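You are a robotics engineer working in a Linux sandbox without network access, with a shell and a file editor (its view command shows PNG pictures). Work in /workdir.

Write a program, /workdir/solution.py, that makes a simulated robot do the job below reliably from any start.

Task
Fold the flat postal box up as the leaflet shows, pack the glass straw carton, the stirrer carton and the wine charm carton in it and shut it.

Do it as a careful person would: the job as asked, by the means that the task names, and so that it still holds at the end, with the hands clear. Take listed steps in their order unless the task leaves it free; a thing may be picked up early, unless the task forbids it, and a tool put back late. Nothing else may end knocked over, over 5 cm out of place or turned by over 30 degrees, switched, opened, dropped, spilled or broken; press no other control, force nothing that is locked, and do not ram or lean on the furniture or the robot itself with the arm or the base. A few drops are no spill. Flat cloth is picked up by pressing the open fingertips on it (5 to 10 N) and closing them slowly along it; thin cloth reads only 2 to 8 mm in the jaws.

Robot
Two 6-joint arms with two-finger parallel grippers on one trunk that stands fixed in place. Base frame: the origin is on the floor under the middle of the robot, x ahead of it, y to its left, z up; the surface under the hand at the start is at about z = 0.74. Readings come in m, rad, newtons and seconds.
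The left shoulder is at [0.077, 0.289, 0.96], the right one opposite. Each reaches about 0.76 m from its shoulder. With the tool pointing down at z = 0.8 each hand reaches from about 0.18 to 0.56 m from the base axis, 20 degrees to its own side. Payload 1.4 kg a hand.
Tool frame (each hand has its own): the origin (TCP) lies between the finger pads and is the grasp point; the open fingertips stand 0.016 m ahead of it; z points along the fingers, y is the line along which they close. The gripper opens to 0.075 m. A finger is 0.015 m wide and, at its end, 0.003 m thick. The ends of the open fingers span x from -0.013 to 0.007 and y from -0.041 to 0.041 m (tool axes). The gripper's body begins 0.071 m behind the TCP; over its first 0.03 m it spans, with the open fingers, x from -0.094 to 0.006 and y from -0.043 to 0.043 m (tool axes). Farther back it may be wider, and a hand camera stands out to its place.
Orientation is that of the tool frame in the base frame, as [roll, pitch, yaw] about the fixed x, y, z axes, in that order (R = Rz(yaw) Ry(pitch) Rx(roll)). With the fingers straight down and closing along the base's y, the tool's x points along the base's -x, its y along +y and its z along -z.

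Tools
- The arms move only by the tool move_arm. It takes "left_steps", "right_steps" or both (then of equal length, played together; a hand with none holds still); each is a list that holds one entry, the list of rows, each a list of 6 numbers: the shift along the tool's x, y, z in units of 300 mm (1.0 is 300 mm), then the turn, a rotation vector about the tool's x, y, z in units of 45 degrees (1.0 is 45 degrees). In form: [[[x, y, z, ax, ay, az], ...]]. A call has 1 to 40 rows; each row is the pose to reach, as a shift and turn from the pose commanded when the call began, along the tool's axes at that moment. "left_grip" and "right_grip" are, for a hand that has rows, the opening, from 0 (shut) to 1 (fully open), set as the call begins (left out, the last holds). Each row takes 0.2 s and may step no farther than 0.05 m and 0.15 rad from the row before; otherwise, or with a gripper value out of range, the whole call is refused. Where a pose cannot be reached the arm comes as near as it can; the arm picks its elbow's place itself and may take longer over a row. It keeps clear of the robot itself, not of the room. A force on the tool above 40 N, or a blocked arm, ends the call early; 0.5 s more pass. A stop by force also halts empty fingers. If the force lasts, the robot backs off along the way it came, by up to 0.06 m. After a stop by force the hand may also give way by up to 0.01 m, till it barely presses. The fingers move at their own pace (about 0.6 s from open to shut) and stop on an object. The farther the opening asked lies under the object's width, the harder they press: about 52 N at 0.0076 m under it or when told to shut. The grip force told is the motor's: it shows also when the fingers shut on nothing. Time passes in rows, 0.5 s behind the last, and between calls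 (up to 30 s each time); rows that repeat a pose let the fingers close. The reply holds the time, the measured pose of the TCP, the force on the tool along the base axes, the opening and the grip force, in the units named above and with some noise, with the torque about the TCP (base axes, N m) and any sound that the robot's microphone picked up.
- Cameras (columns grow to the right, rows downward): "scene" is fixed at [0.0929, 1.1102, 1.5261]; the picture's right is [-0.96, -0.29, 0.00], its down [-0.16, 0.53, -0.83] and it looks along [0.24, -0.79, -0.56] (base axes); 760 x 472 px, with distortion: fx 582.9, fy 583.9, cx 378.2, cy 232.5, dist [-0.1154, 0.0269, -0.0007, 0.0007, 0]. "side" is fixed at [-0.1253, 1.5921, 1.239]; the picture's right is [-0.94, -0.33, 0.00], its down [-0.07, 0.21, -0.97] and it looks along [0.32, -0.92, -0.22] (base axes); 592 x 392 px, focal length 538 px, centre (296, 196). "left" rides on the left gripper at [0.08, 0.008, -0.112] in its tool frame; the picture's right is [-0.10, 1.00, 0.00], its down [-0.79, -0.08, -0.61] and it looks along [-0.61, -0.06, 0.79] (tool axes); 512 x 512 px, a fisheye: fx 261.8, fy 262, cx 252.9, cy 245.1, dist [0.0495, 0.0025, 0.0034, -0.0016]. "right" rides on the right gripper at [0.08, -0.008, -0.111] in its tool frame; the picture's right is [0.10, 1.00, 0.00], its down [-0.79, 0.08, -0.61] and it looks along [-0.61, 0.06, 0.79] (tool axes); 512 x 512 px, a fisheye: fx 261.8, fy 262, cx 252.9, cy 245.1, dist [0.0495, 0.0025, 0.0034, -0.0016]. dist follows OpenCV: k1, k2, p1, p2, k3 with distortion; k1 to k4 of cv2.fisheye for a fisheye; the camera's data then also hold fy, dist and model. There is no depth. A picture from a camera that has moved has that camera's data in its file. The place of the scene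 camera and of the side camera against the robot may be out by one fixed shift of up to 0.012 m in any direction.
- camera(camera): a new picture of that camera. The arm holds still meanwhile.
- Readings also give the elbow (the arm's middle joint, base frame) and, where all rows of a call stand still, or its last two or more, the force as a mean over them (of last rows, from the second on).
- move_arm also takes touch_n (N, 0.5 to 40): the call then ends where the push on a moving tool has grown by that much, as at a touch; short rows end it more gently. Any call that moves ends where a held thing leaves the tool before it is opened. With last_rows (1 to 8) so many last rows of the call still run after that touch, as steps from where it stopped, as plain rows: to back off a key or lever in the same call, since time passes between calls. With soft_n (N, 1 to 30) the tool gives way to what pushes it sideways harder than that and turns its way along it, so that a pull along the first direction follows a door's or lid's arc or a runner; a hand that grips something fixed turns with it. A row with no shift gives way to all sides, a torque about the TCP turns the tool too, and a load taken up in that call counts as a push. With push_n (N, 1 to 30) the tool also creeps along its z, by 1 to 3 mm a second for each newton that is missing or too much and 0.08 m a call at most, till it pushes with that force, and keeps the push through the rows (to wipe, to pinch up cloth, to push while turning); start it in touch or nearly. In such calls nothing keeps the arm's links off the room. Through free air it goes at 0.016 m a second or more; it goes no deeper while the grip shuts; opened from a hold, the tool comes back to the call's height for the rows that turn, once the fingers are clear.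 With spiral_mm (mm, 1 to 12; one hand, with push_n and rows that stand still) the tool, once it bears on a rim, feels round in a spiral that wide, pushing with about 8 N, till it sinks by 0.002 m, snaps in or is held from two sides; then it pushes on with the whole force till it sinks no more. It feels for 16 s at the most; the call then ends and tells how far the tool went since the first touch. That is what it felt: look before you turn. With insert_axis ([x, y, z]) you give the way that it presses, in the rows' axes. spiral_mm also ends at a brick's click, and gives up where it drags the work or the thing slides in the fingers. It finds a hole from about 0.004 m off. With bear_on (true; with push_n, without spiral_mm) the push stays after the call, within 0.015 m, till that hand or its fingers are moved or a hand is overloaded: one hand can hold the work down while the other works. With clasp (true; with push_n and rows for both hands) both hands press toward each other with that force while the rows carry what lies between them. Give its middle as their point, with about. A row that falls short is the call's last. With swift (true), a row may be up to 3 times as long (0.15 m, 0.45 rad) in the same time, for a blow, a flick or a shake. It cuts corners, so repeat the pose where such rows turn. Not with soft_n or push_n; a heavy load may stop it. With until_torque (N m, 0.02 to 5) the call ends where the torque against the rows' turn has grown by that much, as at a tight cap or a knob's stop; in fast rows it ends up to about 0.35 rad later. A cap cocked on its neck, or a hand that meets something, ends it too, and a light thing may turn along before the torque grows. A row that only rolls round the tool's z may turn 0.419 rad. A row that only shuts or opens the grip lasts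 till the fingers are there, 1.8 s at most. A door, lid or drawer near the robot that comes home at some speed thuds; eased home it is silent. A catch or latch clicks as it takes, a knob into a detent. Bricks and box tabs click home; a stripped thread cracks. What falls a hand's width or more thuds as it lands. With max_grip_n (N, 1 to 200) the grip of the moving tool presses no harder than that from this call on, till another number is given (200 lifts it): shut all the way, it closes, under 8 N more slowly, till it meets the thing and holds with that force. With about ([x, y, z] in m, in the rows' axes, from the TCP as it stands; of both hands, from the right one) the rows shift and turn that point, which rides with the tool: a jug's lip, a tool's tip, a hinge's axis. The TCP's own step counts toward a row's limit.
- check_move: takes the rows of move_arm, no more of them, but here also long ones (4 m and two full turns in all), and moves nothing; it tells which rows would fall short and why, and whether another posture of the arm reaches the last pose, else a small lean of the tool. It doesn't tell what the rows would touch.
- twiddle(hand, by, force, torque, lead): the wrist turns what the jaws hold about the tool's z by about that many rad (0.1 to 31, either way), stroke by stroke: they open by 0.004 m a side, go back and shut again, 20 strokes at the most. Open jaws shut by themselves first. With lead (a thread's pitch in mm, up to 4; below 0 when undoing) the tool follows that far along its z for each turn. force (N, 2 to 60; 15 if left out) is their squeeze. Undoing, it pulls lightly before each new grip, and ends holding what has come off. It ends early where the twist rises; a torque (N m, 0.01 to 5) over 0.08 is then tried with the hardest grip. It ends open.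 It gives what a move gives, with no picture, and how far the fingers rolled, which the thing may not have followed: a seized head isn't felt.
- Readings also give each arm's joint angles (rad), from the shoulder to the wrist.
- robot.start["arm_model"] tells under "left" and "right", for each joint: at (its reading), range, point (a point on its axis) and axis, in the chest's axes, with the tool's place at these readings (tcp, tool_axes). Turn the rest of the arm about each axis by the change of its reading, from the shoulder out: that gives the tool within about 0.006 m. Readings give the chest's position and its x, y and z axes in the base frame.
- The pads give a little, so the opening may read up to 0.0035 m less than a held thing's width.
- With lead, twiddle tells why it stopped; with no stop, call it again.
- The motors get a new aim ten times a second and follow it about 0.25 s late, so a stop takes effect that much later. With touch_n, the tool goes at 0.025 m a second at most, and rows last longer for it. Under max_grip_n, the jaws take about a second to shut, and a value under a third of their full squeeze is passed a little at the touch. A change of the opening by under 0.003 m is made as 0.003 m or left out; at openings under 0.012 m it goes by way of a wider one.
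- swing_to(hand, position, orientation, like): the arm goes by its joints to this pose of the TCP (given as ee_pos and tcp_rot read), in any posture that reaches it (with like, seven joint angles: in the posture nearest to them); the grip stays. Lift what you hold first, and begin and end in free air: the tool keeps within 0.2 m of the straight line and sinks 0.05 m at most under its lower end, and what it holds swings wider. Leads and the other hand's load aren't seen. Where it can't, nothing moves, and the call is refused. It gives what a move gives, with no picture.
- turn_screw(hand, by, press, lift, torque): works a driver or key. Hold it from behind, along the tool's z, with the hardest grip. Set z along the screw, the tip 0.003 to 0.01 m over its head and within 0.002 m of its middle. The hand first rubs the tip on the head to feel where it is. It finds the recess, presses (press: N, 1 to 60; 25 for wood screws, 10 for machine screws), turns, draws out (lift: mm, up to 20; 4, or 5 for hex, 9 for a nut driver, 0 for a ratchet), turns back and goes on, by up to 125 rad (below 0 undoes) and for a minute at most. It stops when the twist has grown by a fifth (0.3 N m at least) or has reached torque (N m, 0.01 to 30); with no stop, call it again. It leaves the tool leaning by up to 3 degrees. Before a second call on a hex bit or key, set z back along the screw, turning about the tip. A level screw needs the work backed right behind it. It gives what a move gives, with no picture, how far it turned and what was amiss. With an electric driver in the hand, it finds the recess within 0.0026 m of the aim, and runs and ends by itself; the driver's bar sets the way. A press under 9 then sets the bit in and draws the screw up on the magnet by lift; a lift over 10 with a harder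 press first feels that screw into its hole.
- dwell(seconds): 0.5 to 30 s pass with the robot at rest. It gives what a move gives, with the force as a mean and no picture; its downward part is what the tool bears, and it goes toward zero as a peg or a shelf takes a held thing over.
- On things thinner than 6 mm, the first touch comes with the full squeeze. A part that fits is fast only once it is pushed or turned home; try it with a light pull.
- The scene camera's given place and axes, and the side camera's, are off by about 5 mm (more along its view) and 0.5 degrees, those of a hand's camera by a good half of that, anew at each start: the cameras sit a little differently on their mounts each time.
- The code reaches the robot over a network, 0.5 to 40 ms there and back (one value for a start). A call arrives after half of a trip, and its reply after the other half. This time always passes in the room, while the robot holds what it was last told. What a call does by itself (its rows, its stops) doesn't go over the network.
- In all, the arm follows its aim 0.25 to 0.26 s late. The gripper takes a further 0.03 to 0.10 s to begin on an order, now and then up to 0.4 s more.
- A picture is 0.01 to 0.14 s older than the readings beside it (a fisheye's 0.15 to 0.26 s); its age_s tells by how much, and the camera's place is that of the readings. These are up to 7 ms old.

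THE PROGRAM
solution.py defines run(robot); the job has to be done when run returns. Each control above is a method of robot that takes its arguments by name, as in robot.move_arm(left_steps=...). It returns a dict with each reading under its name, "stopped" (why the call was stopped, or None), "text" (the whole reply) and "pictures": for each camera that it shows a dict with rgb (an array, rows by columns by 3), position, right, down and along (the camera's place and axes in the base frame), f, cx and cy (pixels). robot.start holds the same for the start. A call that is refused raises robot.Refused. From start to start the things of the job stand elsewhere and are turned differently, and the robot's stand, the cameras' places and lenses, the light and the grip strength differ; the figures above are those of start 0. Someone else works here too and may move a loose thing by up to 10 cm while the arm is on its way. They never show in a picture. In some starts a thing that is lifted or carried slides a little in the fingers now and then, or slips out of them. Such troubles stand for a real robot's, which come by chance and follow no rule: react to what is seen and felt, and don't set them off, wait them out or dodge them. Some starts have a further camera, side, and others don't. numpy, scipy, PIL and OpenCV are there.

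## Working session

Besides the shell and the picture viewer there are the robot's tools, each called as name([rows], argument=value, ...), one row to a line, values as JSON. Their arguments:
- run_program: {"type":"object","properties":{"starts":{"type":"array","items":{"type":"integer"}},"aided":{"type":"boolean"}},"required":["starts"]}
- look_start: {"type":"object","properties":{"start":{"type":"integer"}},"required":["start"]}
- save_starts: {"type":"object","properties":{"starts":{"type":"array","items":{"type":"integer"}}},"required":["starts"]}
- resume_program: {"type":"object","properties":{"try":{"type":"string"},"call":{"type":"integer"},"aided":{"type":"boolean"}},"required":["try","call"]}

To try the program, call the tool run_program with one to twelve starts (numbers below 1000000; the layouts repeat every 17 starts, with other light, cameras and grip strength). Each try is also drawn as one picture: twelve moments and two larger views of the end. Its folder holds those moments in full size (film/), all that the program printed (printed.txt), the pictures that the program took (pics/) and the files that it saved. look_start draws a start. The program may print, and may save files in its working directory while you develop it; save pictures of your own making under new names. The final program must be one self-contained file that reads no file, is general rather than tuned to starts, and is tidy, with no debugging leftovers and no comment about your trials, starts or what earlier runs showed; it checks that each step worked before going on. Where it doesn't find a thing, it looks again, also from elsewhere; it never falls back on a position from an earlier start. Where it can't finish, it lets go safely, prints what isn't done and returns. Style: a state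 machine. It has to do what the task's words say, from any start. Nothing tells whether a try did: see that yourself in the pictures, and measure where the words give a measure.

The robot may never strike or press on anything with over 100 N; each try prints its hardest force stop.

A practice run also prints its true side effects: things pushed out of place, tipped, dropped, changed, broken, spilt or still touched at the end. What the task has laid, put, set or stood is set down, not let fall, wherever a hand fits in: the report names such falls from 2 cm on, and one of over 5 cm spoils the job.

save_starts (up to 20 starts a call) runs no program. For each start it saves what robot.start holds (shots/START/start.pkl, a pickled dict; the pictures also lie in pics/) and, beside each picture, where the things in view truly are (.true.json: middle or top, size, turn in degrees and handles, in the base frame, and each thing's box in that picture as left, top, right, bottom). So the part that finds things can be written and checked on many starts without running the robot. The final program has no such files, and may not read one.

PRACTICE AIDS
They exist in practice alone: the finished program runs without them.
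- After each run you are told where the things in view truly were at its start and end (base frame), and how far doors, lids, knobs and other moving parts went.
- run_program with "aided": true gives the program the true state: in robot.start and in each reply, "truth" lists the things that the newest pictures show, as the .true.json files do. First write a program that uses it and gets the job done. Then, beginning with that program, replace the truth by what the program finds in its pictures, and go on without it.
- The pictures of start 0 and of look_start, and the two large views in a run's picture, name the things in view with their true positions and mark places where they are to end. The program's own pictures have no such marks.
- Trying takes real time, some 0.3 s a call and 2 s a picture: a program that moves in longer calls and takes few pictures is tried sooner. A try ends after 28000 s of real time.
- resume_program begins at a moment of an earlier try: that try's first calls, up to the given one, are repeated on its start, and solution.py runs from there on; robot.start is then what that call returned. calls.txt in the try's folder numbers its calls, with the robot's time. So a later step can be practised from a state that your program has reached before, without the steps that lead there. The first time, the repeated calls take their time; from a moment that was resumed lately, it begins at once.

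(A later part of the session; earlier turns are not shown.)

```bash
cd /workdir/src; cat d3_tracker.py; cat aid.py truth.py
```

```text
# ======================================================================== tracking the box
# One state holds the box's place, its angles, the faults of both arms, and a picture's own error of pose.

PLACE, ANGLES, WOBBLE = slice(0, 3), slice(3, 17), slice(53, 59)
FAULTS = {'left': slice(17, 35), 'right': slice(35, 53)}
ANGLE = {name: 3 + number for number, name in enumerate(HINGES)}
CARRIES = np.array([[name in with_children(parent) for parent in ['floor'] * 3 + HINGES] for name in PANELS])
RANGES = {'top': (-4, 190, 2), 'back': (-2, 96, 1), 'lid': (-12, 100, 1), 'flap': (-4, 112, 2),
          **dict.fromkeys(EARS, (-60, 135, 2))}
HAND_WOBBLE, FIXED_WOBBLE = np.repeat([0.0005, 0.002], 3), np.repeat([0.009, 0.009], 3)
DRIFT = np.r_[[0.4] * 3, [1] * 3, [0.4] * 3, np.zeros(9)] * 1e-3
ROUGHLY = (0.022, 0.022, 6)
FAIR_QUALITY = 0.3

Match = namedtuple('Match', 'view pose belief support amount')


class Belief(namedtuple('Belief', 'state covariance')):
    def loosened(self, index, spread):
        extra = np.zeros(len(self.state))
        extra[index] = np.square(spread)
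        return Belief(self.state, self.covariance + np.diag(extra))

    def reset(self, index, value, spread):
        state, covariance = self.state.copy(), self.covariance.copy()
        state[index], covariance[index], covariance[:, index] = value, 0, 0
        return Belief(state, covariance).loosened(index, spread)


def angles_in(state):
    return dict(zip(HINGES, state[ANGLES]))


def poses_in(state):
    return on_table(state[PLACE]) @ panel_poses(angles_in(state))


def camera_pose(view, state):
    correction = view.arm.camera_correction(state[FAULTS[view.name]]) if view.arm else np.eye(4)
    return correction @ view.given @ nudge(state[WOBBLE])


def bent(name, angle):
    """The angles for a hinge. The narrow top of the front wall cannot be seen apart from the inner wall."""
    top = min(0.7 * angle, 82)
    return {'top': top, 'inner': angle - top} if name == 'top' else {name: angle}


def peaks(offsets, odds, window):
    """For each piece, the offset and height of its best peak within about that window."""
    rows = np.arange(len(odds))
    best = (odds - 0.5 * (offsets / window) ** 2)[:, 1:-1].argmax(1) + 1
    for _ in range(3):
        best = np.clip(best + np.argmax([odds[rows, best + k] - 1e-6 * k * k for k in (-1, 0, 1)], 0) - 1,
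                       1, len(offsets) - 2)
    before, top, after = (odds[rows, best + k] for k in (-1, 0, 1))
    return offsets[best] + np.clip((before - after) / np.minimum(before - 2 * top + after, -1e-6) / 2, -1, 1), top


def support(*matches):
    return sum(match.support for match in matches)


def quality(*matches):
    """The mean log odds of the pieces that were in view, drawn toward 0 where these are few."""
    return support(*matches) / (sum(match.amount for match in matches) + 20)


class Tracker:
    """Fits the model of the box to the edges in pictures, and learns the arms' faults as it does so.

    `doubts` holds the expected angles of the hinges that have to be seen anew, `before` their last known ones,
    `fixed` the hinges that cannot turn any more, and `views` what has been seen since the box was last handled.
    """

    def __init__(self, arms):
        self.arms, self.lost = arms, False
        self.doubts, self.before, self.fixed, self.views = {}, {}, set(), []
        spread = np.r_[np.ones(3), np.full(14, 0.15), FAULT_SPREAD, FAULT_SPREAD, np.ones(6)]
        self.belief = Belief(np.r_[np.zeros(17), USUAL_FAULTS, USUAL_FAULTS, np.zeros(6)], np.diag(spread ** 2))
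        self.usual_quality = defaultdict(lambda: 2 * FAIR_QUALITY)
        self.random = np.random.default_rng(0)

    # ---- what the hands have done

    def put(self, place):
        self.belief, self.views = self.belief.reset(PLACE, place, [0.006, 0.006, 2]), []

    def assume(self, angles, spread=3):
        for name, angle in angles.items():
            self.belief = self.belief.reset(ANGLE[name], angle, spread)

    def fix(self, angles):
        self.assume(angles, 0.4)
        self.fixed.update(angles)

    def expect(self, angles):
        """The box has been handled, and these hinges should have come to rest at about these angles."""
        known = angles_in(self.belief.state)
        raised = [ANGLE[name] for name in HINGES if abs(known[name]) > 3 and name not in self.fixed]
        self.belief, self.views = self.belief.loosened(PLACE, [0.004, 0.004, 1]).loosened(raised, 1.5), []
        self.before = {**known, **{name: self.before[name] for name in self.doubts}}
        for name, angle in angles.items():
            if name not in self.fixed:
                self.doubts[name] = angle
                self.assume(bent(name, angle))

    # ---- one view

    def twists(self, view, state):
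        """For each part of the state, how it moves the panels that it carries, or the world before the camera."""
        twists = np.zeros((len(state), 6))
        twists[0, :3], twists[1, :3] = X, Y
        for index, (panel, matrix) in enumerate(zip(PANELS.values(), poses_in(state)), 2):
            point, axis = (panel.crease, panel.axis) if panel.parent else (NOTHING, UP)
            turn = np.radians(matrix[:3, :3] @ axis)
            twists[index] = np.r_[cross(apply(matrix, point), turn), turn]
        back = inverse(camera_pose(view, state))
        for index in np.r_[FAULTS.get(view.name, WOBBLE), WOBBLE]:
            change = camera_pose(view, state + np.eye(len(state))[index] * 1e-6) @ back
            twists[index] = -1e6 * change[[0, 1, 2, 2, 0, 1], [3, 3, 3, 1, 2, 0]]
        return twists

    def edges(self, view, state, twists):
        """The edges of all panels whose angle is not in doubt, and how they move with the state."""
        unsure = CARRIES[:, [ANGLE[name] for name in self.doubts]].any(1)
        edges = Edges(view.moved_to(camera_pose(view, state)), poses_in(state)[None], ~unsure[PIECES.panel])
        slopes = edges.levers() @ twists.T
        slopes[:, :ANGLES.stop] *= CARRIES[PIECES.panel[edges.piece]]
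        return edges, slopes

    def climb(self, edges, slopes, reach):
        """Among steps of about 1 along each column of `slopes`, the one that brings the pieces on the most edges."""
        odds, rows = edges.odds(np.arange(-reach, reach + 1)), np.arange(len(slopes))
        mean, root = np.zeros(slopes.shape[1]), np.eye(slopes.shape[1])
        for _ in range(5):
            steps = mean + self.random.standard_normal((500, len(mean))) @ root.T
            blurred = tolerant(odds, max(0.25 * np.median(norm(slopes @ root)), 0.8))
            columns = np.clip(np.rint(steps @ slopes.T).astype(int) + reach, 0, 2 * reach)
            best = steps[np.argsort(0.5 * dot(steps, steps) - 0.5 * blurred[rows, columns] @ edges.weight)[:40]]
            mean, root = best[:12].mean(0), np.linalg.cholesky(0.8 * np.cov(best.T) + 0.08 * root @ root.T)
        return mean

    def match(self, view, belief):
        """The belief that comes of fitting a view, beside what was believed before."""
        state, covariance = belief.reset(WOBBLE, 0, HAND_WOBBLE if view.arm else FIXED_WOBBLE)
        root, twists, step = np.linalg.cholesky(covariance), self.twists(view, state), np.zeros(len(state))
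        for share in (1, 0.35, 0.12):
            edges, slopes = self.edges(view, state + root @ step, twists)
            slopes = (slopes @ root * share) * (edges.weight > 0)[:, None]
            spread = np.percentile(np.r_[norm(slopes), 0], 90)
            if spread < 1.5:
                break
            main = np.linalg.eigh(slopes.T @ slopes)[1][:, -8:]
            step += main @ self.climb(edges, slopes @ main, int(min(3 * spread, 55)) + 2) * share
        offsets = np.arange(-6., 7)
        for window in (2.5, 1.5, 1.2):
            edges, slopes = self.edges(view, state + root @ step, twists)
            slopes, (found, heights) = slopes @ root, peaks(offsets, edges.odds(offsets), window)
            wanted = found + slopes @ step
            for _ in range(4):
                weights = edges.weight * np.clip(heights / 2, 0, 1) / (1 + ((wanted - slopes @ step) / window) ** 2) ** 2
                information = np.eye(len(root)) + slopes.T @ (slopes * weights[:, None])
                step = np.linalg.solve(information, slopes.T @ (weights * wanted))
        belief = Belief(state + root @ step, root @ np.linalg.solve(information, root.T))
        edges, _ = self.edges(view, belief.state, twists)
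        return Match(view, edges.view.pose, belief, edges.score().sum(), edges.weight.sum())

    def accept(self, match):
        self.belief, match.view.pose = match.belief, match.pose
        self.views = self.views[-6:] + [match.view]
        self.usual_quality[match.view.name] += 0.2 * (quality(match) - self.usual_quality[match.view.name])
        for hand, arm in self.arms.items():
            arm.faults = self.belief.state[FAULTS[hand]]

    def follow(self, view):
        """Take in a hand's view; returns whether it shows the box about where it was thought to be."""
        belief = self.belief.loosened(FAULTS[view.name], DRIFT)
        match, shifted = self.match(view, belief), self.match(view, belief.loosened(PLACE, ROUGHLY))
        if shifted.support > 1.15 * match.support + 10:
            match, self.views = shifted, []
        if quality(match) < max(FAIR_QUALITY, 0.45 * self.usual_quality[view.name]):
            return False
        self.accept(match)
        return True

    # ---- several views

    def places_of_card(self, views, count):
        """The places at which the box would cover the most of what has the colour of card."""
        cells = np.argwhere(BLANK[::30, ::30] >= 0) * 30
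        flat = np.c_[cells / 1000 - 0.35, np.zeros(len(cells))]
        card = apply(panel_poses(angles_in(self.belief.state))[BLANK[tuple(cells.T)]], flat[:, None])[:, 0]
        wood = np.mgrid[-0.3:0.4:0.025, -0.25:0.25:0.025, :1].reshape(3, -1).T
        wood = wood[np.abs(cdist(wood[:, :2], card[:, :2]).min(1) - 0.04) < 0.012]
        weights = np.r_[np.full(len(card), 1 / len(card)), np.full(len(wood), -1 / len(wood))]
        places = np.mgrid[0.24:0.66:0.02, -0.2:0.5:0.02, -180:180:10].reshape(3, -1).T
        ratings = np.zeros(len(places))
        for view, some in product(views, np.array_split(np.arange(len(places)), 40)):
            pixels = view.project(apply(on_table(places[some]), np.vstack([card, wood])))
            ratings[some] += sample(view.cardness, pixels) @ weights
        for _ in range(count):
            place = places[ratings.argmax()]
            ratings[effort(place, places) < 0.042] = -np.inf
            yield place

    def chain(self, views, belief):
        """Matches of all the views, each of which builds on the better ones."""
        if not views:
            return []
        match = max((self.match(view, belief) for view in views), key=quality)
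        others = [view for view in views if view is not match.view]
        return [match] + self.chain(others, match.belief if quality(match) > FAIR_QUALITY else belief)

    def adopt(self, matches):
        """Accept those of a chain that are good, if they are good enough to tell that this is the box."""
        if quality(matches[0]) < 2 * FAIR_QUALITY and quality(*matches) < FAIR_QUALITY:
            return False
        self.views, self.lost = [], False
        for match in matches:
            if quality(match) > FAIR_QUALITY:
                self.accept(match)
            else:
                match.view.pose = camera_pose(match.view, self.belief.reset(WOBBLE, 0, 0).state)
        return True

    def best_chain(self, views, beliefs):
        """The one of the beliefs that the views bear out best, and its chain."""
        return max(((belief, self.chain(views, belief)) for belief in beliefs), key=lambda pair: support(*pair[1]))

    def search(self, views):
        """Look for the box all over the table, then try the poses that look alike; returns whether it was found."""
        beliefs = [self.belief.reset(PLACE, self.belief.state[PLACE], [0.005, 0.005, 1])]
        beliefs += [self.belief.reset(PLACE, place, ROUGHLY) for place in self.places_of_card(views, 14)]
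        if self.doubts:
            hinges, angles = [ANGLE[name] for name in self.doubts], [self.before[name] for name in self.doubts]
            unturned = self.belief.reset(hinges, angles, 3)
            beliefs += [unturned.reset(PLACE, belief.state[PLACE], ROUGHLY) for belief in beliefs[:6]]
        belief, matches = self.best_chain(views, beliefs)
        found = on_table(matches[0].belief.state[PLACE])
        alike = [belief.reset(PLACE, place_of(found @ pose(X * shift, about(UP, turn))), ROUGHLY)
                 for shift, turn in product((0, -0.055, 0.055), range(0, 360, 90))]
        return self.adopt(self.best_chain(views, [belief] + alike)[1])

    def calibrate(self, views):
        """Work out the arms' faults anew, from views all round the box; returns whether they fit."""
        belief = self.belief
        for index in FAULTS.values():
            belief = belief.reset(index, USUAL_FAULTS, FAULT_SPREAD)
        beliefs = [belief.reset(PLACE, belief.state[PLACE] + [0, 0, turn], ROUGHLY) for turn in (0, 180)]
        return self.adopt(self.best_chain(views, beliefs)[1])

    def scan(self, name):
        """The likeliest angle of a hinge that is in doubt, and the chance that it lies within a few degrees."""
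        carried, state = CARRIES[:, ANGLE[name]], self.belief.state
        loose = CARRIES[:, [ANGLE[other] for other in self.doubts if other != name and carried[NUMBER[other]]]].any(1)
        loose = loose[np.where(PIECES.sort == FOLD, PIECES.parent, PIECES.panel)]
        tried = np.arange(*RANGES.get(name, (-4, 135, 2)))
        poses = on_table(state[PLACE]) @ [panel_poses({**angles_in(state), **bent(name, angle)}) for angle in tried]
        odds = np.log(0.01 + np.exp(-0.5 * ((tried - self.doubts[name]) / 5) ** 2))
        moving = carried[PIECES.panel] & ~((PIECES.panel == NUMBER[name]) & (PIECES.sort == FOLD))
        for view in self.views:
            edges = Edges(view, poses, moving)
            scores = 0.6 * edges.score()
            own, others = (np.bincount(edges.state, scores * (loose[edges.piece] == kind), len(tried))
                           for kind in (False, True))
            odds += np.logaddexp(own + np.logaddexp(others, 0), -3)
        chances = np.exp(odds - odds.max())
        near = np.abs(tried - tried[odds.argmax()]) < 5
        return np.average(tried[near], weights=chances[near]), chances[near].sum() / chances.sum()

    def resolve(self, least_chance):
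        """Settle the doubts of which the views make sure enough, from the floor outward."""
        for name in HINGES:
            if name in self.doubts and PANELS[name].parent not in self.doubts:
                angle, chance = self.scan(name)
                if chance >= least_chance:
                    self.assume(bent(name, angle), 2)
                    del self.doubts[name]
# ---- development only
import pickle,time,glob,traceback
np.set_printoptions(precision=3,suppress=True,linewidth=200)
LOG=open('log.txt','w'); EVENTS=[]; SNAPS={}
def log(*a): __builtins__['print'](*a,file=LOG,flush=True) if isinstance(__builtins__,dict) else __builtins__.print(*a,file=LOG,flush=True)
def print(*a): log(f'  !! [{SPY.calls}]',*a)
def short(angles,names=None): return ' '.join(f'{n}={a:.0f}' for n,a in angles.items() if (n in names if names is not None else abs(a)>0.6))
class Spy:
    def __init__(s,robot): s.robot,s.start,s.Refused=robot,robot.start,robot.Refused; s.calls=0; s.seen={}; s.rec=[]; s.note(robot.start,'start',{})
    def note(s,r,name,a):
        s.last=r; s.now={t['name']:t for t in r.get('truth') or []}; s.seen.update(s.now)
        if name not in ('start','camera'):
            A=JOB.scene.arms; s.rec.append(dict(call=s.calls,name=name,time=r['time'],angles=true_angles(s.now),place=true_place(s.now) if 'flat postal box' in s.now else None,box=JOB.scene.box,
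              ways={h:vars(A[h].way) for h in SIDE},points={h:A[h].point for h in SIDE},r={k:v for k,v in r.items() if k not in('pictures','truth','text')},cartons={n:t for n,t in s.now.items() if 'carton' in n}))
        for k in r:
            if k=='heard' or 'reach' in k or 'leant' in k or k=='stopped' and r[k]: log(f'   [{s.calls}] {k[:22]}: {str(r[k])[:110]}')
    def __getattr__(s,name):
        def call(**a):
            s.calls+=1; r=getattr(s.robot,name)(**a); s.note(r,name,a); return r
        return call
def plain(o):
    if isinstance(o,Room): return ('@','Room',dict(heights=o.heights,edge=o.edge))
    if isinstance(o,Tracker): return ('@','Tracker',dict(belief=tuple(o.belief),doubts=dict(o.doubts),usual=dict(o.usual_quality),fixed=set(o.fixed)))
    if isinstance(o,(Arm,Way,Scene,Carton)): return ('@',type(o).__name__,plain(vars(o)))
    if isinstance(o,View): return ('@','View',o.id)
    if isinstance(o,Load): return None
    if type(o) is dict: return {k:plain(v) for k,v in o.items()}
    if type(o) is list: return [plain(v) for v in o]
    return o
def revive(o):
    if type(o) is tuple and len(o)==3 and isinstance(o[0],str) and o[0]=='@':
        if o[1]=='Room': return Room(**o[2])
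        if o[1]=='Tracker': return o[2]
        x=object.__new__(globals()[o[1]]); vars(x).update(revive(o[2])); return x
    if type(o) is dict: return {k:revive(v) for k,v in o.items()}
    if type(o) is list: return [revive(v) for v in o]
    return o
def spy_on(cls,name,before=None,after=None):
    f=getattr(cls,name)
    def g(self,*a,**k):
        if before: before(self,*a,**k)
        r=f(self,*a,**k)
        if after: after(self,r,*a,**k)
        return r
    g.__name__=name; setattr(cls,name,g)
def viewed(view,r,camera,picture,arms,usual=None):
    p=dict(picture); p['rgb']=cv2.imencode('.png',np.ascontiguousarray(p['rgb'][...,::-1]))[1]; view.id=sum(e[0]=='see' for e in EVENTS)
    EVENTS.append(('see',camera,p,dict(call=SPY.calls,truth=dict(SPY.now),seen=dict(SPY.seen),arms={h:{k:v for k,v in vars(a).items() if k!='way'} for h,a in arms.items()},carried=bool(JOB.scene.carried),usual=usual)))
spy_on(View,'__init__',after=viewed)
DEPTH=[0]
def recorded(cls,name):
    f=getattr(cls,name)
    def g(self,*a):
        if not DEPTH[0]: EVENTS.append(('call',name,plain([JOB.scene.cartons.index(x) if isinstance(x,Carton) else x for x in a])))
        DEPTH[0]+=1
        try: return f(self,*a)
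        finally: DEPTH[0]-=1
    setattr(cls,name,g)
for _n in 'put assume fix expect follow search calibrate resolve'.split(): recorded(Tracker,_n)
for _n in 'find furnish see_grip'.split(): recorded(Scene,_n)
def place_error():
    if 'flat postal box' not in SPY.seen: return ''
    d=place_of(JOB.scene.box)-true_place(SPY.seen); return 'err %.0f %.0f %.1f'%(d[0]*1e3,d[1]*1e3,wrap(d[2]))
QS=[]
spy_on(Tracker,'accept',lambda t,m:QS.append(m.view.name[0]+'%.1f'%quality(m)))
def qs(): s=' '.join(QS); QS.clear(); return s
spy_on(Tracker,'follow',after=lambda t,r,v:r or log(f'   [{SPY.calls}] view {v.id} {v.name} does not fit'))
spy_on(Tracker,'search',after=lambda t,r,v:log(f'   [{SPY.calls}] search',r,qs(),place_error()))
spy_on(Tracker,'calibrate',after=lambda t,r,v:log(f'   [{SPY.calls}] calibrate',r,len(v),qs(),place_error()))
def found(scene,r,c,views,*a):
    T=SPY.seen.get(c.name)
    if not r or len(views)==1: log(f'   [{SPY.calls}] {c.name[:7]}',r,'' if not r or not T or 'yaw' not in T else 'err %s %.0f tilt %.0f'%(np.round((apply(c.pose,UP*c.size[2]/2)-T['centre'])*1e3),(azimuth(c.pose[:3,0])-T['yaw']+90)%180-90,T['tilt']))
spy_on(Scene,'find',after=found)
spy_on(Carton,'shows_at',after=lambda c,r,*a:r or log(f'   [{SPY.calls}] {c.name[:7]} does not show'))
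GRIP=[0]
spy_on(Scene,'see_grip',lambda s,v:GRIP.__setitem__(0,s.carried.grip),lambda s,r,v:log('   grip slid',np.round((s.carried.grip.point-GRIP[0].point)*1e3,1),np.round(np.degrees(rotation_vector(s.carried.grip.axes@GRIP[0].axes.T)),1)))
def planned(job,plan,make):
    R=job.scene.box[:3,:3]; z=lambda st:next(iter(st.path(job.scene).values()))[0].way.axes[:,2]@R
    HEAD.append(f'plan {plan.score:.1f} {plan.worker.hand[0]} z{np.round(z(plan.worker),1)} at {np.round(place_of(job.scene.box),2)}')
def peak(first,names):
    return ' '.join(f"^{max([k['angles'][n] for k in SPY.rec if k['call']>first and n in k['angles']],default=-1):.0f}" for n in names)
MARK=[0]; HEAD=[]
def counted(job,what,most): MARK[0]=SPY.calls; log(f'[{SPY.calls}] t={job.hands.time:.0f} cpu={time.process_time():.0f} {what}')
def released(job,r,expected):
    T=true_angles(SPY.seen); A=job.angles
    log('  ',' '.join(HEAD),'->',peak(MARK[0],expected),'|',' '.join(f'{n} {A[n]:.0f}/{T.get(n,np.nan):.0f}' for n in A if n in expected or abs(A[n]-T.get(n,A[n]))>7),'|',qs(),place_error()); HEAD.clear()
spy_on(Job,'prepare',after=planned); spy_on(Job,'count',counted); spy_on(Job,'review',after=released)
spy_on(Hands,'push_round',after=lambda h,r,*a,**k:r or log('  slipped',SPY.calls))
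class Enough(BaseException): pass
def snap(name):
    def before(job):
        if SPY.calls not in SNAPS: SNAPS[SPY.calls]=dict(state=name,scene=plain(job.scene),tries=dict(job.tries),seen=dict(SPY.seen),heard=job.hands.heard,casts=dict(job.eyes.casts))
        if name==globals().get('UNTIL'): raise Enough
    return before
for _n in UNDONE: spy_on(Job,_n,snap(_n))
def run(robot):
    global SPY,JOB
    SPY=Spy(robot); JOB=job=Job(SPY)
    try:
        if 'RESUME' in globals():
            def when(r): return abs([k['time'] for k in pickle.load(open(f'/workdir/runs/{r[0]}/rec.pkl','rb')) if k['call']<=r[1]][-1]-robot.start['time'])
            R=min(RESUME,key=when) if isinstance(RESUME,list) else RESUME; log('resume',R)
            k=pickle.load(open(f'/workdir/runs/{R[0]}/snaps.pkl','rb'))[R[1]]; SPY.calls=R[1]; SPY.seen={**k['seen'],**SPY.seen}; job.hands.heard=k['heard']
            old=vars(revive(k['scene'])); job.scene.arms.update(old.pop('arms')); t=old.pop('tracker'); vars(job.scene).update(old)
            for c in job.scene.cartons: c.berth=getattr(c,'berth',None)
            job.tracker.belief=Belief(*t['belief']); job.tracker.usual_quality.update(t['usual']); job.tracker.fixed=t.get('fixed',set()); job.eyes.casts=k.get('casts',{}); job.survey=getattr(job,k['state']); job.stage=job.survey; job.survey=lambda:job.stage
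            EVENTS.append(('resume',k['scene']))
        experiment(job) if 'experiment' in globals() else job.run()
    except Enough: log('enough')
    except Exception: log(traceback.format_exc()[-900:])
    finally:
        log(f'end [{SPY.calls}] t={job.hands.time:.0f} cpu={time.process_time():.0f}',short(true_angles(SPY.seen)))
        for n,o in dict(events=EVENTS,snaps=SNAPS,rec=SPY.rec).items(): pickle.dump(o,open(n+'.pkl','wb'))
# ---- development only: the true state
LONG={'front wall':'front','wall top':'top','inner wall':'inner','left side':'side_l','right side':'side_r','left front ear':'ear_lf','right front ear':'ear_rf','left back ear':'ear_lb','right back ear':'ear_rb','back wall':'back','lid':'lid','left lid wing':'wing_l','right lid wing':'wing_r','lid flap':'flap'}
def true_angles(T): return {LONG[n[16:]]:t['now'] for n,t in T.items() if 'now' in t and n[16:] in LONG}
def true_place(T):
    b=T['flat postal box']; P=[(0,0)];Q=[b['centre'][:2]]
    for n,p in {'left side':(0,0.1015),'right side':(0,-0.1015),'front wall':(-0.0766,0),'back wall':(0.0766,0)}.items():
        if 'flat postal box '+n in T: P.append(p);Q.append(T['flat postal box '+n]['pivot'][:2])
    P=np.array(P)@[1,1j];Q=np.array(Q)@[1,1j]; a=np.radians(b['yaw']+90)
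    if len(P)>3: a=np.angle(((Q-Q.mean())*np.conj(P-P.mean())).sum())
    c=Q.mean()-np.exp(1j*a)*P.mean()
    return np.array([c.real,c.imag,np.degrees(a)])
def true_room(T,skip=()):
    cells=Room.cells(); taken=np.zeros(Room.SHAPE,bool); T=dict(T)
    if 'white order tray' not in T and 'stirrer carton' in T:
        C=[t for n,t in T.items() if 'carton' in n and 'size' in t]; T['white order tray']=dict(centre=np.mean([t['centre'] for t in C],0)-UP*0.007,yaw=C[0]['yaw'],size=[0.18,0.24,0.012])
    for n,t in T.items():
        if ('carton' in n and 'size' in t or 'tray' in n) and n not in skip:
            taken|=(np.abs((cells-t['centre'])@about(UP,t['yaw']))<np.array(t['size'])/2+0.003).all(-1)
    return Room(taken,[0,0.22])
```

```bash
cd /workdir/src; cat b_arm.py; cat sub.py; cat lg.py odd.py
```

```text
# ======================================================================== the arms

SIDE = {'left': 1, 'right': -1}
OTHER = {'left': 'right', 'right': 'left'}
SHOULDER = {hand: np.array([0.06, 0.3 * side, 0.96]) for hand, side in SIDE.items()}
LIMITS = np.array([[-2.58, -1.535, 0.035, -1.535, 0.035, -2.059],
                   [3.01, 2.059, 3.054, 1.535, 3.106, 2.059]])
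UPPER_ARM, FOREARM, WRIST = 0.264, np.array([0.245, 0, 0.06]), 0.074
FLANGE, TOOL = about(Y, 90), np.array([0.044, 0, 0.1663])
TIP = np.array([0, 0, 0.015])
WIDE = 0.075
DOWN = frame(-UP, -X)

STIFFNESS = np.array([80, 80, 80, 11, 10.5, 10])            # N m per rad that the command is ahead
DRAG = np.array([4.5, 12.5, 9, 8, 8.5, 6]) * 1e-3           # rad by which friction keeps a joint behind
FLEX = np.array([1.5, 0.7, 0.7, 4.3, 2.8, 3]) * 1e-3        # rad per N m that the readings do not show
PLAY = np.array([3.3, 0.6, 0, 0.2, 1.1, 0.4]) * 1e-3        # rad of backlash
MASSES = np.array([1.3, 0.9, 0.45, 0.35, 0.65])

# An arm's faults: the zeros of its joints, then shift and turn of its shoulder and of its camera's mount.
USUAL_FAULTS = np.r_[np.zeros(8), -0.002, -0.002, -0.015, np.zeros(7)]
FAULT_SPREAD = np.r_[8, 14, 10, 33, 26, 30, 9, 3, 3, 4, 5, 2, 3, 2, 3, 5, 5, 5] * 1e-3

Links = namedtuple('Links', 'shoulder elbow wrist centre wrist_axes tool')


def limit_margin(joints):
    return np.minimum(joints - LIMITS[0], LIMITS[1] - joints).min(-1)


def solve_arm(hand, tool):
    """The joints for tool poses, and how far these are from a limit (below 0: out of reach)."""
    side, axes = SIDE[hand], tool[..., :3, :3]
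    centre = tool[..., :3, 3] - axes @ TOOL - SHOULDER[hand]
    swing = np.arctan2(centre[..., 1], centre[..., 0])
    local = spin(2, -swing) @ axes @ FLANGE.T
    pitch = (np.arctan2(-local[..., 2, 0], local[..., 0, 0]) + np.pi / 2) % (2 * np.pi) - np.pi / 2
    yaw = np.arcsin(np.clip(local[..., 1, 0], -1, 1))
    roll = np.arctan2(-local[..., 1, 2], local[..., 1, 1])
    out = norm(centre[..., :2]) - 0.02 - WRIST * np.cos(pitch)
    up = centre[..., 2] + WRIST * np.sin(pitch)
    span, forearm = np.hypot(out, up), norm(FOREARM)
    bend = np.arccos(np.clip((span ** 2 - UPPER_ARM ** 2 - forearm ** 2) / (2 * UPPER_ARM * forearm), -1, 1))
    lift = np.arctan2(out, up) - np.arctan2(forearm * np.sin(bend), UPPER_ARM + forearm * np.cos(bend))
    elbow = bend + np.arctan2(FOREARM[2], FOREARM[0])
    joints = np.stack([-side * swing, lift, elbow, pitch - lift - elbow + np.pi / 2,
                       np.pi / 2 + side * yaw, -side * roll], -1)
    return joints, np.minimum(limit_margin(joints), (UPPER_ARM + forearm - 0.009 - span) * 10)


def links_at(hand, joints):
    side = SIDE[hand]
    swing, lift, elbow, pitch, yaw, roll = np.moveaxis(joints, -1, 0)
    base = spin(2, -side * swing)
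    forearm = base @ spin(1, lift + elbow - np.pi / 2)
    wrist_axes = forearm @ spin(1, pitch)
    axes = wrist_axes @ spin(2, side * (yaw - np.pi / 2)) @ spin(0, -side * roll) @ FLANGE
    shoulder = SHOULDER[hand] + base[..., 0] * 0.02
    elbow = shoulder + (base @ spin(1, lift))[..., 2] * UPPER_ARM
    wrist = elbow + forearm @ FOREARM
    centre = wrist + wrist_axes[..., 0] * WRIST
    return Links(shoulder, elbow, wrist, centre, wrist_axes, pose(centre + axes @ TOOL, axes))


def joint_lines(hand, links):
    """The axes of the six joints, and a point on each."""
    side, level = SIDE[hand], links.wrist_axes[..., 1]
    axes = -side * UP, level, level, level, side * links.wrist_axes[..., 2], -side * links.tool[..., :3, 2]
    points = SHOULDER[hand], links.shoulder, links.elbow, links.wrist, links.centre, links.centre
    return np.stack(np.broadcast_arrays(*axes), -2), np.stack(np.broadcast_arrays(*points), -2)


def jacobian(hand, joints):
    """One row for each joint: the shift and the turn that it gives the tool."""
    links = links_at(hand, joints)
    axes, points = joint_lines(hand, links)
    return np.concatenate([cross(axes, links.tool[..., None, :3, 3] - points), axes], -1)


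def weight_torques(hand, joints):
    links = links_at(hand, joints)
    axes, points = joint_lines(hand, links)
    middles = np.vstack([(points[1:4] + points[2:5]) / 2, links.centre + links.tool[:3, 2] * 0.02,
                         apply(links.tool, [-0.038, 0, -0.09])])
    levers = np.array([MASSES[j:] @ (middles[j:] - points[j + 1]) for j in range(5)])
    return np.r_[0, (cross(levers, -9.81 * UP) * axes[1:]).sum(1)]


def shoulder_fault(hand, faults):
    turn = rotation(faults[9:12])
    return pose(SHOULDER[hand] + faults[6:9] - turn @ SHOULDER[hand], turn)


def true_tool(hand, faults, joints):
    return shoulder_fault(hand, faults) @ links_at(hand, joints + faults[:6]).tool


def _gripper_balls():
    """Rows of x, y, z, radius, and the side to which the ball goes as the jaws open."""
    balls = []
    for z, thickness, belly, count in ((0.013, 0.003, -0.005, 2), (0, 0.005, -0.016, 2), (-0.018, 0.009, -0.031, 3),
                                       (-0.038, 0.016, -0.048, 4), (-0.056, 0.024, -0.05, 3)):
        radius = thickness / 2
        balls += [(x, side * radius, z, radius, side)
                  for x in np.linspace(belly + radius, 0.007 - radius, count) for side in (1, -1)]
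    balls += [(x, y, -0.085, 0.019, 0) for x in (-0.078, -0.044, -0.01) for y in (-0.028, 0, 0.028)]
    balls += [(-0.044, 0, -0.12, 0.033, 0), (-0.044, 0, -0.16, 0.036, 0), (0.01, 0, -0.122, 0.012, 0),
              (0.04, 0, -0.122, 0.012, 0), (0.085, 0, -0.118, 0.024, 0)]
    return np.array(balls)


# For keeping clear, an arm is a set of balls: first the fingers, then the rest of the gripper, then the links.
GRIPPER = _gripper_balls()
FINGERS = np.count_nonzero(GRIPPER[:, 4])
RADII = np.r_[GRIPPER[:, 3], 0.035, 0.036, 0.04, [0.036] * 5, [0.045] * 3]
BULK = np.r_[0:FINGERS:3, FINGERS:len(RADII)]
GIRTH = RADII[BULK] + 0.005 * (BULK >= len(GRIPPER))


def gripper_balls(tool, opening):
    return apply(tool, GRIPPER[:, :3] + np.multiply.outer(opening / 2, GRIPPER[:, 4:] * Y))


def arm_balls(hand, joints, opening):
    shoulder, elbow, wrist, centre, wrist_axes, tool = links_at(hand, joints)
    knee = elbow + 0.03 * unit(elbow - (shoulder + wrist) / 2)
    balls = [centre + wrist_axes[..., 2] * 0.05, (wrist + centre) / 2 + wrist_axes[..., 2] * 0.03, wrist]
    balls += [wrist + (knee - wrist) * share for share in np.linspace(0.15, 0.95, 5)]
    balls += [elbow + (shoulder - elbow) * share for share in (0, 0.18, 0.36)]
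    return np.concatenate([gripper_balls(tool, opening), np.stack(balls, -2)], -2)


def apart(arms, others):
    """The gap between each arm of `arms` (..., balls, 3) and the nearest of all the `others`."""
    balls, others = arms[..., BULK, :], others[..., BULK, :].reshape(-1, 3)
    gaps = cdist(balls.reshape(-1, 3), others) - np.resize(GIRTH, len(others))
    return (gaps.min(1).reshape(balls.shape[:-1]) - GIRTH).min(-1)


class Way:
    """The tool's point `at` stands at `point`, with the tool's `axes`, and pushes with `force` and `torque`."""

    def __init__(self, point, axes, force=NOTHING, at=TIP, torque=NOTHING):
        self.point, self.axes, self.force, self.at, self.torque = np.array(point, float), axes, force, at, torque

    @property
    def tool(self):
        return pose(self.point - self.axes @ self.at, self.axes)

    @property
    def wrench(self):
        return np.concatenate([self.force, cross(self.axes @ self.at, self.force) + self.torque])

    def within(self, matrix):
        axes = matrix[:3, :3]
        return Way(apply(matrix, self.point), axes @ self.axes, axes @ self.force, self.at, axes @ self.torque)

    def shifted(self, shift=NOTHING):
        """This way, shifted and without its push."""
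        return Way(self.point + shift, self.axes, at=self.at)

    def pushing(self, force):
        return Way(self.point, self.axes, force, self.at)

    def adjusted(self, shift, force=NOTHING):
        return Way(self.point + shift, self.axes, self.force + force, self.at, self.torque)

    def withdrawn(self, distance):
        return self.shifted(-self.axes[:, 2] * distance)

    def toward(self, goal, share):
        point = apply(self.tool, goal.at)
        torque = self.torque + cross(self.point - point, self.force)
        axes = rotation(rotation_vector(goal.axes @ self.axes.T) * share) @ self.axes
        return Way(point + (goal.point - point) * share, axes, self.force + (goal.force - self.force) * share,
                   goal.at, torque + (goal.torque - torque) * share)

    def steps_to(self, goal, step, turn):
        """Ways up to the goal, of which none is far from the last or pushes much harder."""
        ramp = 1 if norm(self.force) < 1.5 and norm(goal.force) < 4.5 else 2.5
        count = max(1, norm(goal.point - apply(self.tool, goal.at)) / step, norm(goal.force - self.force) / ramp,
                    norm(goal.tool[:3, 3] - self.tool[:3, 3]) / 0.03,
                    norm(rotation_vector(goal.axes @ self.axes.T)) / turn)
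        count = int(np.ceil(count - 1e-6))
        return [self.toward(goal, (k + 1) / count) for k in range(count)]


def way_of(tool):
    return Way(apply(tool, TIP), tool[:3, :3])


class Arm:
    """Where an arm truly is, and what has to be commanded to bring it somewhere."""

    def __init__(self, hand, reply):
        self.hand, self.faults = hand, USUAL_FAULTS.copy()
        self.sense, self.grip = np.zeros(6), WIDE
        self.read(reply)
        self.forget_aim()

    def read(self, reply):
        axes = Rotation.from_euler('xyz', reply[self.hand + '_tcp_rot']).as_matrix()
        self.reading = pose(reply[self.hand + '_ee_pos'], axes)
        self.joints = solve_arm(self.hand, self.reading)[0]
        self.opening = reply[self.hand + '_opening']

    def forget_aim(self):
        """Take the readings for the command, as the robot does after a stop."""
        self.command, self.aimed, self.torques, self.adrift = self.reading, self.joints, np.zeros(6), True
        self.way = way_of(self.tool)

    @property
    def bent_joints(self):
        return self.joints + FLEX * (weight_torques(self.hand, self.joints) - self.torques) - PLAY * self.sense

    @property
    def tool(self):
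        return true_tool(self.hand, self.faults, self.bent_joints)

    @property
    def point(self):
        """Where the point of the tool that is being steered has got to."""
        return apply(self.tool, self.way.at)

    @property
    def balls(self):
        """The arm as it stands and as it is commanded: the robot keeps the other arm clear of both."""
        return arm_balls(self.hand, solve_arm(self.hand, np.array([self.way.tool, self.command]))[0], self.opening)

    @property
    def true_balls(self):
        balls = arm_balls(self.hand, self.bent_joints + self.faults[:6], self.opening)
        return apply(shoulder_fault(self.hand, self.faults), balls)

    def camera_correction(self, faults):
        """What carries the hand camera's pose, as it is given, to the true one."""
        return true_tool(self.hand, faults, self.bent_joints) @ nudge(faults[12:]) @ inverse(self.reading)

    def aim(self, way, sense=None):
        """The pose to command for a way; it makes up for the arm's faults, friction and give."""
        joints = solve_arm(self.hand, inverse(shoulder_fault(self.hand, self.faults)) @ way.tool)[0] - self.faults[:6]
        self.torques = jacobian(self.hand, joints) @ way.wrench
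        joints = joints - FLEX * (weight_torques(self.hand, joints) - self.torques)
        self.sense = np.clip(self.sense + ((joints - self.aimed) / 0.002 if sense is None else sense), -1, 1)
        self.aimed, self.way = joints, way
        return links_at(self.hand, joints + (DRAG + PLAY) * self.sense + self.torques / STIFFNESS).tool


def sub(f,a,b):
    t=open('/workdir/src/'+f).read(); assert t.count(a)==1,(f,a[:60],t.count(a)); open('/workdir/src/'+f,'w').write(t.replace(a,b))
# compact log view: lg.py run [from-call] ; one line per step
import sys,re
run=sys.argv[1]; first=int(sys.argv[2]) if len(sys.argv)>2 else 0; last=int(sys.argv[3]) if len(sys.argv)>3 else 1e9
out=[];call=0
for l in open(f'/workdir/runs/{run}/log.txt'):
    l=l.rstrip(); m=re.search(r'^\s*(?:!! )?\[(\d+)\]',l)
    if m: call=int(m[1])
    if not first<=call<=last or 'held thing left' in l and 'row' in l and call<0: continue
    l=re.sub(r' t=\d+ cpu=\d+','',l) if not l.startswith('end') else l
    l=re.sub(r'z\[.*?\] ','',l); l=re.sub(r'\s+',' ',l).replace('stopped: stopped in ','').replace('; the commanded pose is now the measured one','')
    l=re.sub(r'\| ([lrs]\d\.\d ?)+',lambda m:'q'+min(re.findall(r'\d\.\d',m[0]))+' ',l)
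    if l.startswith(' ') and out and '!!' not in l: out[-1]+=l
    else: out.append(l.strip())
print('\n'.join(o[:330] for o in out))
# odd.py run.. : only the unusual lines of the logs, and counts
import sys,re,glob,subprocess
for run in sys.argv[1:]:
  for d in sorted(glob.glob(f'/workdir/runs/{run}*')):
    name=d.split('/')[-1]
    L=subprocess.run(['python3','/workdir/src/lg.py',name],capture_output=True,text=True).stdout.splitlines()
    cnt=lambda s:sum(s in l for l in L)
    print('##',name,'lifts',*[cnt('lifting '+n) for n in('side_l','side_r','wing_l','wing_r')],'folds',cnt('] folding'),'ears',cnt('bending ear'),'slides',cnt('sliding'),'roll',cnt('rolling'),cnt('clamping'),cnt('seating the'),'back',cnt('raising'),'flap',cnt('bending flap'),'shut',cnt('] shutting'),'|',L[-1][:24],re.findall(r'(?:back|lid|flap|wing_.)=\d+',L[-1]))
    for l in L[1:]:
        if re.search(r'!!|not fit|search|slipped|False|does not show|reach|leant|Trace|Error',l): print('  ',l[:230])
```

```bash
cd /workdir/src; ls ../runs | tail -12; python3 lg.py 111_start41 800; python3 t28.py 111 | head -40; cat t28.py
```

```text
110_start31
110_start32
110_start33
110_start34
111_start21
111_start23
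111_start25
111_start26
111_start27
111_start28
111_start30
111_start41
[804] lifting wing_r plan 2.0 l at [ 0.54 0.13 160.21] -> ^41 | wing_r 15/16 q0.8 err 6 -6 -1.0
[825] lifting wing_r plan 2.0 l at [ 0.54 0.13 160.45] -> ^33 | wing_r 15/17 q0.7 err 6 -6 -1.1
[844] lifting wing_r plan 2.0 l at [ 0.54 0.13 160.81] -> ^43 | wing_r 17/18 q0.8 err 6 -6 -1.2
[865] folding wing_r plan 1.9 l at [ 0.55 0.13 161.27] -> ^168 | wing_r 99/99 q0.7 err 8 -5 -0.8
[902] raising the back wall
[902] sliding the box -> ^90 | side_l 90/90 q0.7 err 6 -5 -0.5 plan 1.0 l at [ 0.41 0.17 82.73] -> ^78 ^6 | back 33/33 lid -1/-1 q0.6 err 5 -4 0.1
[950] bending flap plan 0.9 l at [ 0.41 0.17 82.53] -> ^134 | flap 80/79 q0.6 err 6 -2 -0.5
[973] packing the glass straw carton [977] glass s True err [ 1. -6. 0.] 0 tilt 0 [981] row 6 (right hand): the held thing left the tool
!! [981] In state pack: stopped in row 6 (right hand): the held thing left the tool.
!! [986] In state recover: the glass straw carton has caught on something.
[992] packing the glass straw carton [1005] glass s True err [ 1. -6. 0.] 0 tilt 0 grip slid [-7.7 0. 0. ] [0. 0. 0.]
[1019] packing the stirrer carton
[1019] sliding the box plan 1.2 r at [ 0.41 0.17 82.11] plan 1.2 r at [ 0.41 0.17 82.13] -> ^90 | side_l 90/89 q0.9 err 5 -4 -0.3 [1038] stirrer True err [ 1. -5. 0.] -0 tilt 0 [1042] row 6 (right hand): the held thing left the tool
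!! [1042] In state pack: stopped in row 6 (right hand): the held thing left the tool.
!! [1047] In state recover: the stirrer carton has caught on something.
[1052] packing the stirrer carton [1067] stirrer True err [ 1. -6. 0.] -0 tilt 0 grip slid [-4.9 0. 0. ] [0. 0. 0.]
[1081] packing the wine charm carton [1085] wine ch True err [-1. -6. 0.] 0 tilt 0 grip slid [-7.4 0. 0. ] [0. 0. 0.]
[1101] shutting the lid [1149] view 163 left does not fit [1152] search True r1.3 l0.9 r1.3 r1.1 r1.3 r1.2 r1.2 l0.5 l0.6 r1.2 r1.0 s0.3 err 5 -2 -0.3 [1155] view 166 left does not fit [1158] search True r1.0 err 5 -0 -0.2 plan 1.5 r at [ 0.38 0.15 82.35] plan 1.5 r at [ 0.38 0.15 82.19] plan 1.1 r at [ 0.38 0.15 82.18] plan 1.4
[1160] shutting the lid [1170] view 170 left does not fit [1173] search True r1.2 r1.1 s0.5 err 6 -2 -0.4 [1202] row 2 (left hand): the force on the tool passed its limit at 42 N (the readings are from after the
!! [1202] In state shut: stopped in row 2 (left hand): the force on the tool passed its limit at 42 N (the readings are from after the stop). [1208] view 173 left does not fit [1211] search True r1.2 s0.4 err 7 -2 -0.3 [1214] view 176 left does not fit [1217] search True r1.3 s0.4 err 6 -2 -0.3
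[1219] shutting the lid plan 1.4 l at [ 0.39 0.14 82.72] plan 1.6 l at [ 0.39 0.13 85.02] -> ^89 ^88 ^102 | top 88/95 inner 94/84 back 75/34 lid 99/46 flap 57/80 q0.4 err 6 7 -0.4
end [1278] t=2226 cpu=136 inner=84 top=95 ear_lf=90 front=90 side_l=91 ear_rf=90 side_r=91 ear_lb=96 back=37 ear_rb=89 wing_l=103 lid=38 flap=74 wing_r=98
111_start21 glas r err[-7.  3.] yaw-2 box[2. 4.] aim-25 arm-3 zx0.5 | stir r err[-6.  1.] yaw-0 box[1. 5.] aim4 arm-5 zx0.6 | wine r err[-5.  3.] yaw-0 box[0. 5.] aim-4 arm-4 zx0.4 ['0.', '4.1', '-3.7']
111_start23 glas r err[-7.  5.] yaw1 box[ 0. -2.] aim-33 arm-4 zx0.6 | stir r err[-5.  4.] yaw0 box[ 1. -2.] aim-5 arm-3 zx0.6 | wine l err[3. 5.] yaw-1 box[ 1. -3.] aim0 arm2 zx-0.0 ['-7.9', '-5.4', '0.']
111_start25 glas r err[-5.  1.] yaw-0 box[ 3. -4.] aim-5 arm-2 zx0.6 | stir r err[-1.  2.] yaw-0 box[ 2. -4.] aim-0 arm-2 zx0.6 | wine r err[-3.  1.] yaw-0 box[ 2. -5.] aim-7 arm-1 zx0.4 ['-5.3', '0.', '-6.7']
111_start26 glas r err[-6.  4.] yaw-1 box[-1. -3.] aim-31 arm-3 zx0.6 | stir r err[-4.  3.] yaw-0 box[-0. -3.] aim-5 arm-3 zx0.6 | wine r err[-2.  1.] yaw-0 box[-1. -3.] aim-4 arm0 zx0.4 ['-6.', '-4.9', '-4.5']
111_start27 glas r err[-6.  3.] yaw0 box[-2. -5.] aim-30 arm-3 zx0.6 | stir r err[-6.  5.] yaw1 box[-1. -5.] aim-4 arm-2 zx0.6 | wine r err[-3.  5.] yaw-0 box[-2. -5.] aim-4 arm-1 zx0.2 ['-5.1', '-4.3', '3.6']
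111_start28 glas r err[-7.  1.] yaw-0 box[6. 1.] aim-31 arm-4 zx0.6 | stir r err[-7.  3.] yaw-1 box[7. 3.] aim-4 arm-3 zx0.6 | wine r err[-4.  1.] yaw0 box[5. 2.] aim-7 arm-1 zx0.4 ['-5.9', '-3.9', '-6.7']
111_start30 glas r err[-6.  3.] yaw-0 box[5. 3.] aim-3 arm-4 zx0.6 | stir r err[-2.  3.] yaw-0 box[5. 2.] aim0 arm-1 zx0.6 | wine r err[-6.  4.] yaw-0 box[5. 2.] aim-5 arm-4 zx0.4 ['-3.5', '0.', '-4.8']
111_start41 glas r err[-9.  2.] yaw-2 box[3. 6.] aim-33 arm-4 zx0.6 | stir r err[-5.  2.] yaw-1 box[3. 6.] aim-5 arm-2 zx0.6 | wine r err[-6.  2.] yaw-1 box[3. 5.] aim-7 arm-3 zx0.6 ['-7.7', '-4.9', '-7.4']
exec(open('/workdir/src/ld.py').read())
SL={'glass straw carton':(7,0),'stirrer carton':(3,-50),'wine charm carton':(3,54)}
for run in sorted(sum([glob.glob('/workdir/runs/'+a+'*') for a in sys.argv[1:]],[])):
    try: R=pickle.load(open(run+'/rec.pkl','rb'))
    except: continue
    L=open(run+'/log.txt').read(); place=None; done={}; out=[]; C={}; held={}
    for k,n in zip(R,R[1:]):
        if k['place'] is not None: place=k['place']
        C.update(k['cartons'])
        for name,c in k['cartons'].items():
            if name in done or name not in SL or place is None or k['time']<900: continue
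            p=apply(inverse(on_table(place)),c['centre'])*1e3
            for h in SIDE:
                w=k['ways'][h]
                if abs(p[0])<40 and abs(p[1])<90 and p[2]<16 and norm(w['point'][:2]-c['centre'][:2])<0.04 and w['point'][2]<0.76:
                    done[name]=1; B=k['box']; e=apply(inverse(B),on_table(place)[:3,3])*1e3; aim=apply(inverse(B),w['point'])*1e3; z=w['axes'][:,2]@B[:3,:3]
                    got=apply(inverse(B),n['points'][h])*1e3
                    out.append(f"{name[:4]} {h[0]} err{np.round(p[:2]-SL[name])} yaw{(c['yaw']-place[2]+90)%180-90:.0f} box{np.round(e[:2])} aim{aim[0]-SL[name][0]:.0f} arm{got[0]-aim[0]:.0f} zx{z[0]:.1f}")
    print(run[-11:],' | '.join(out),re.findall(r'grip slid \[ *(\S+)',L))
```

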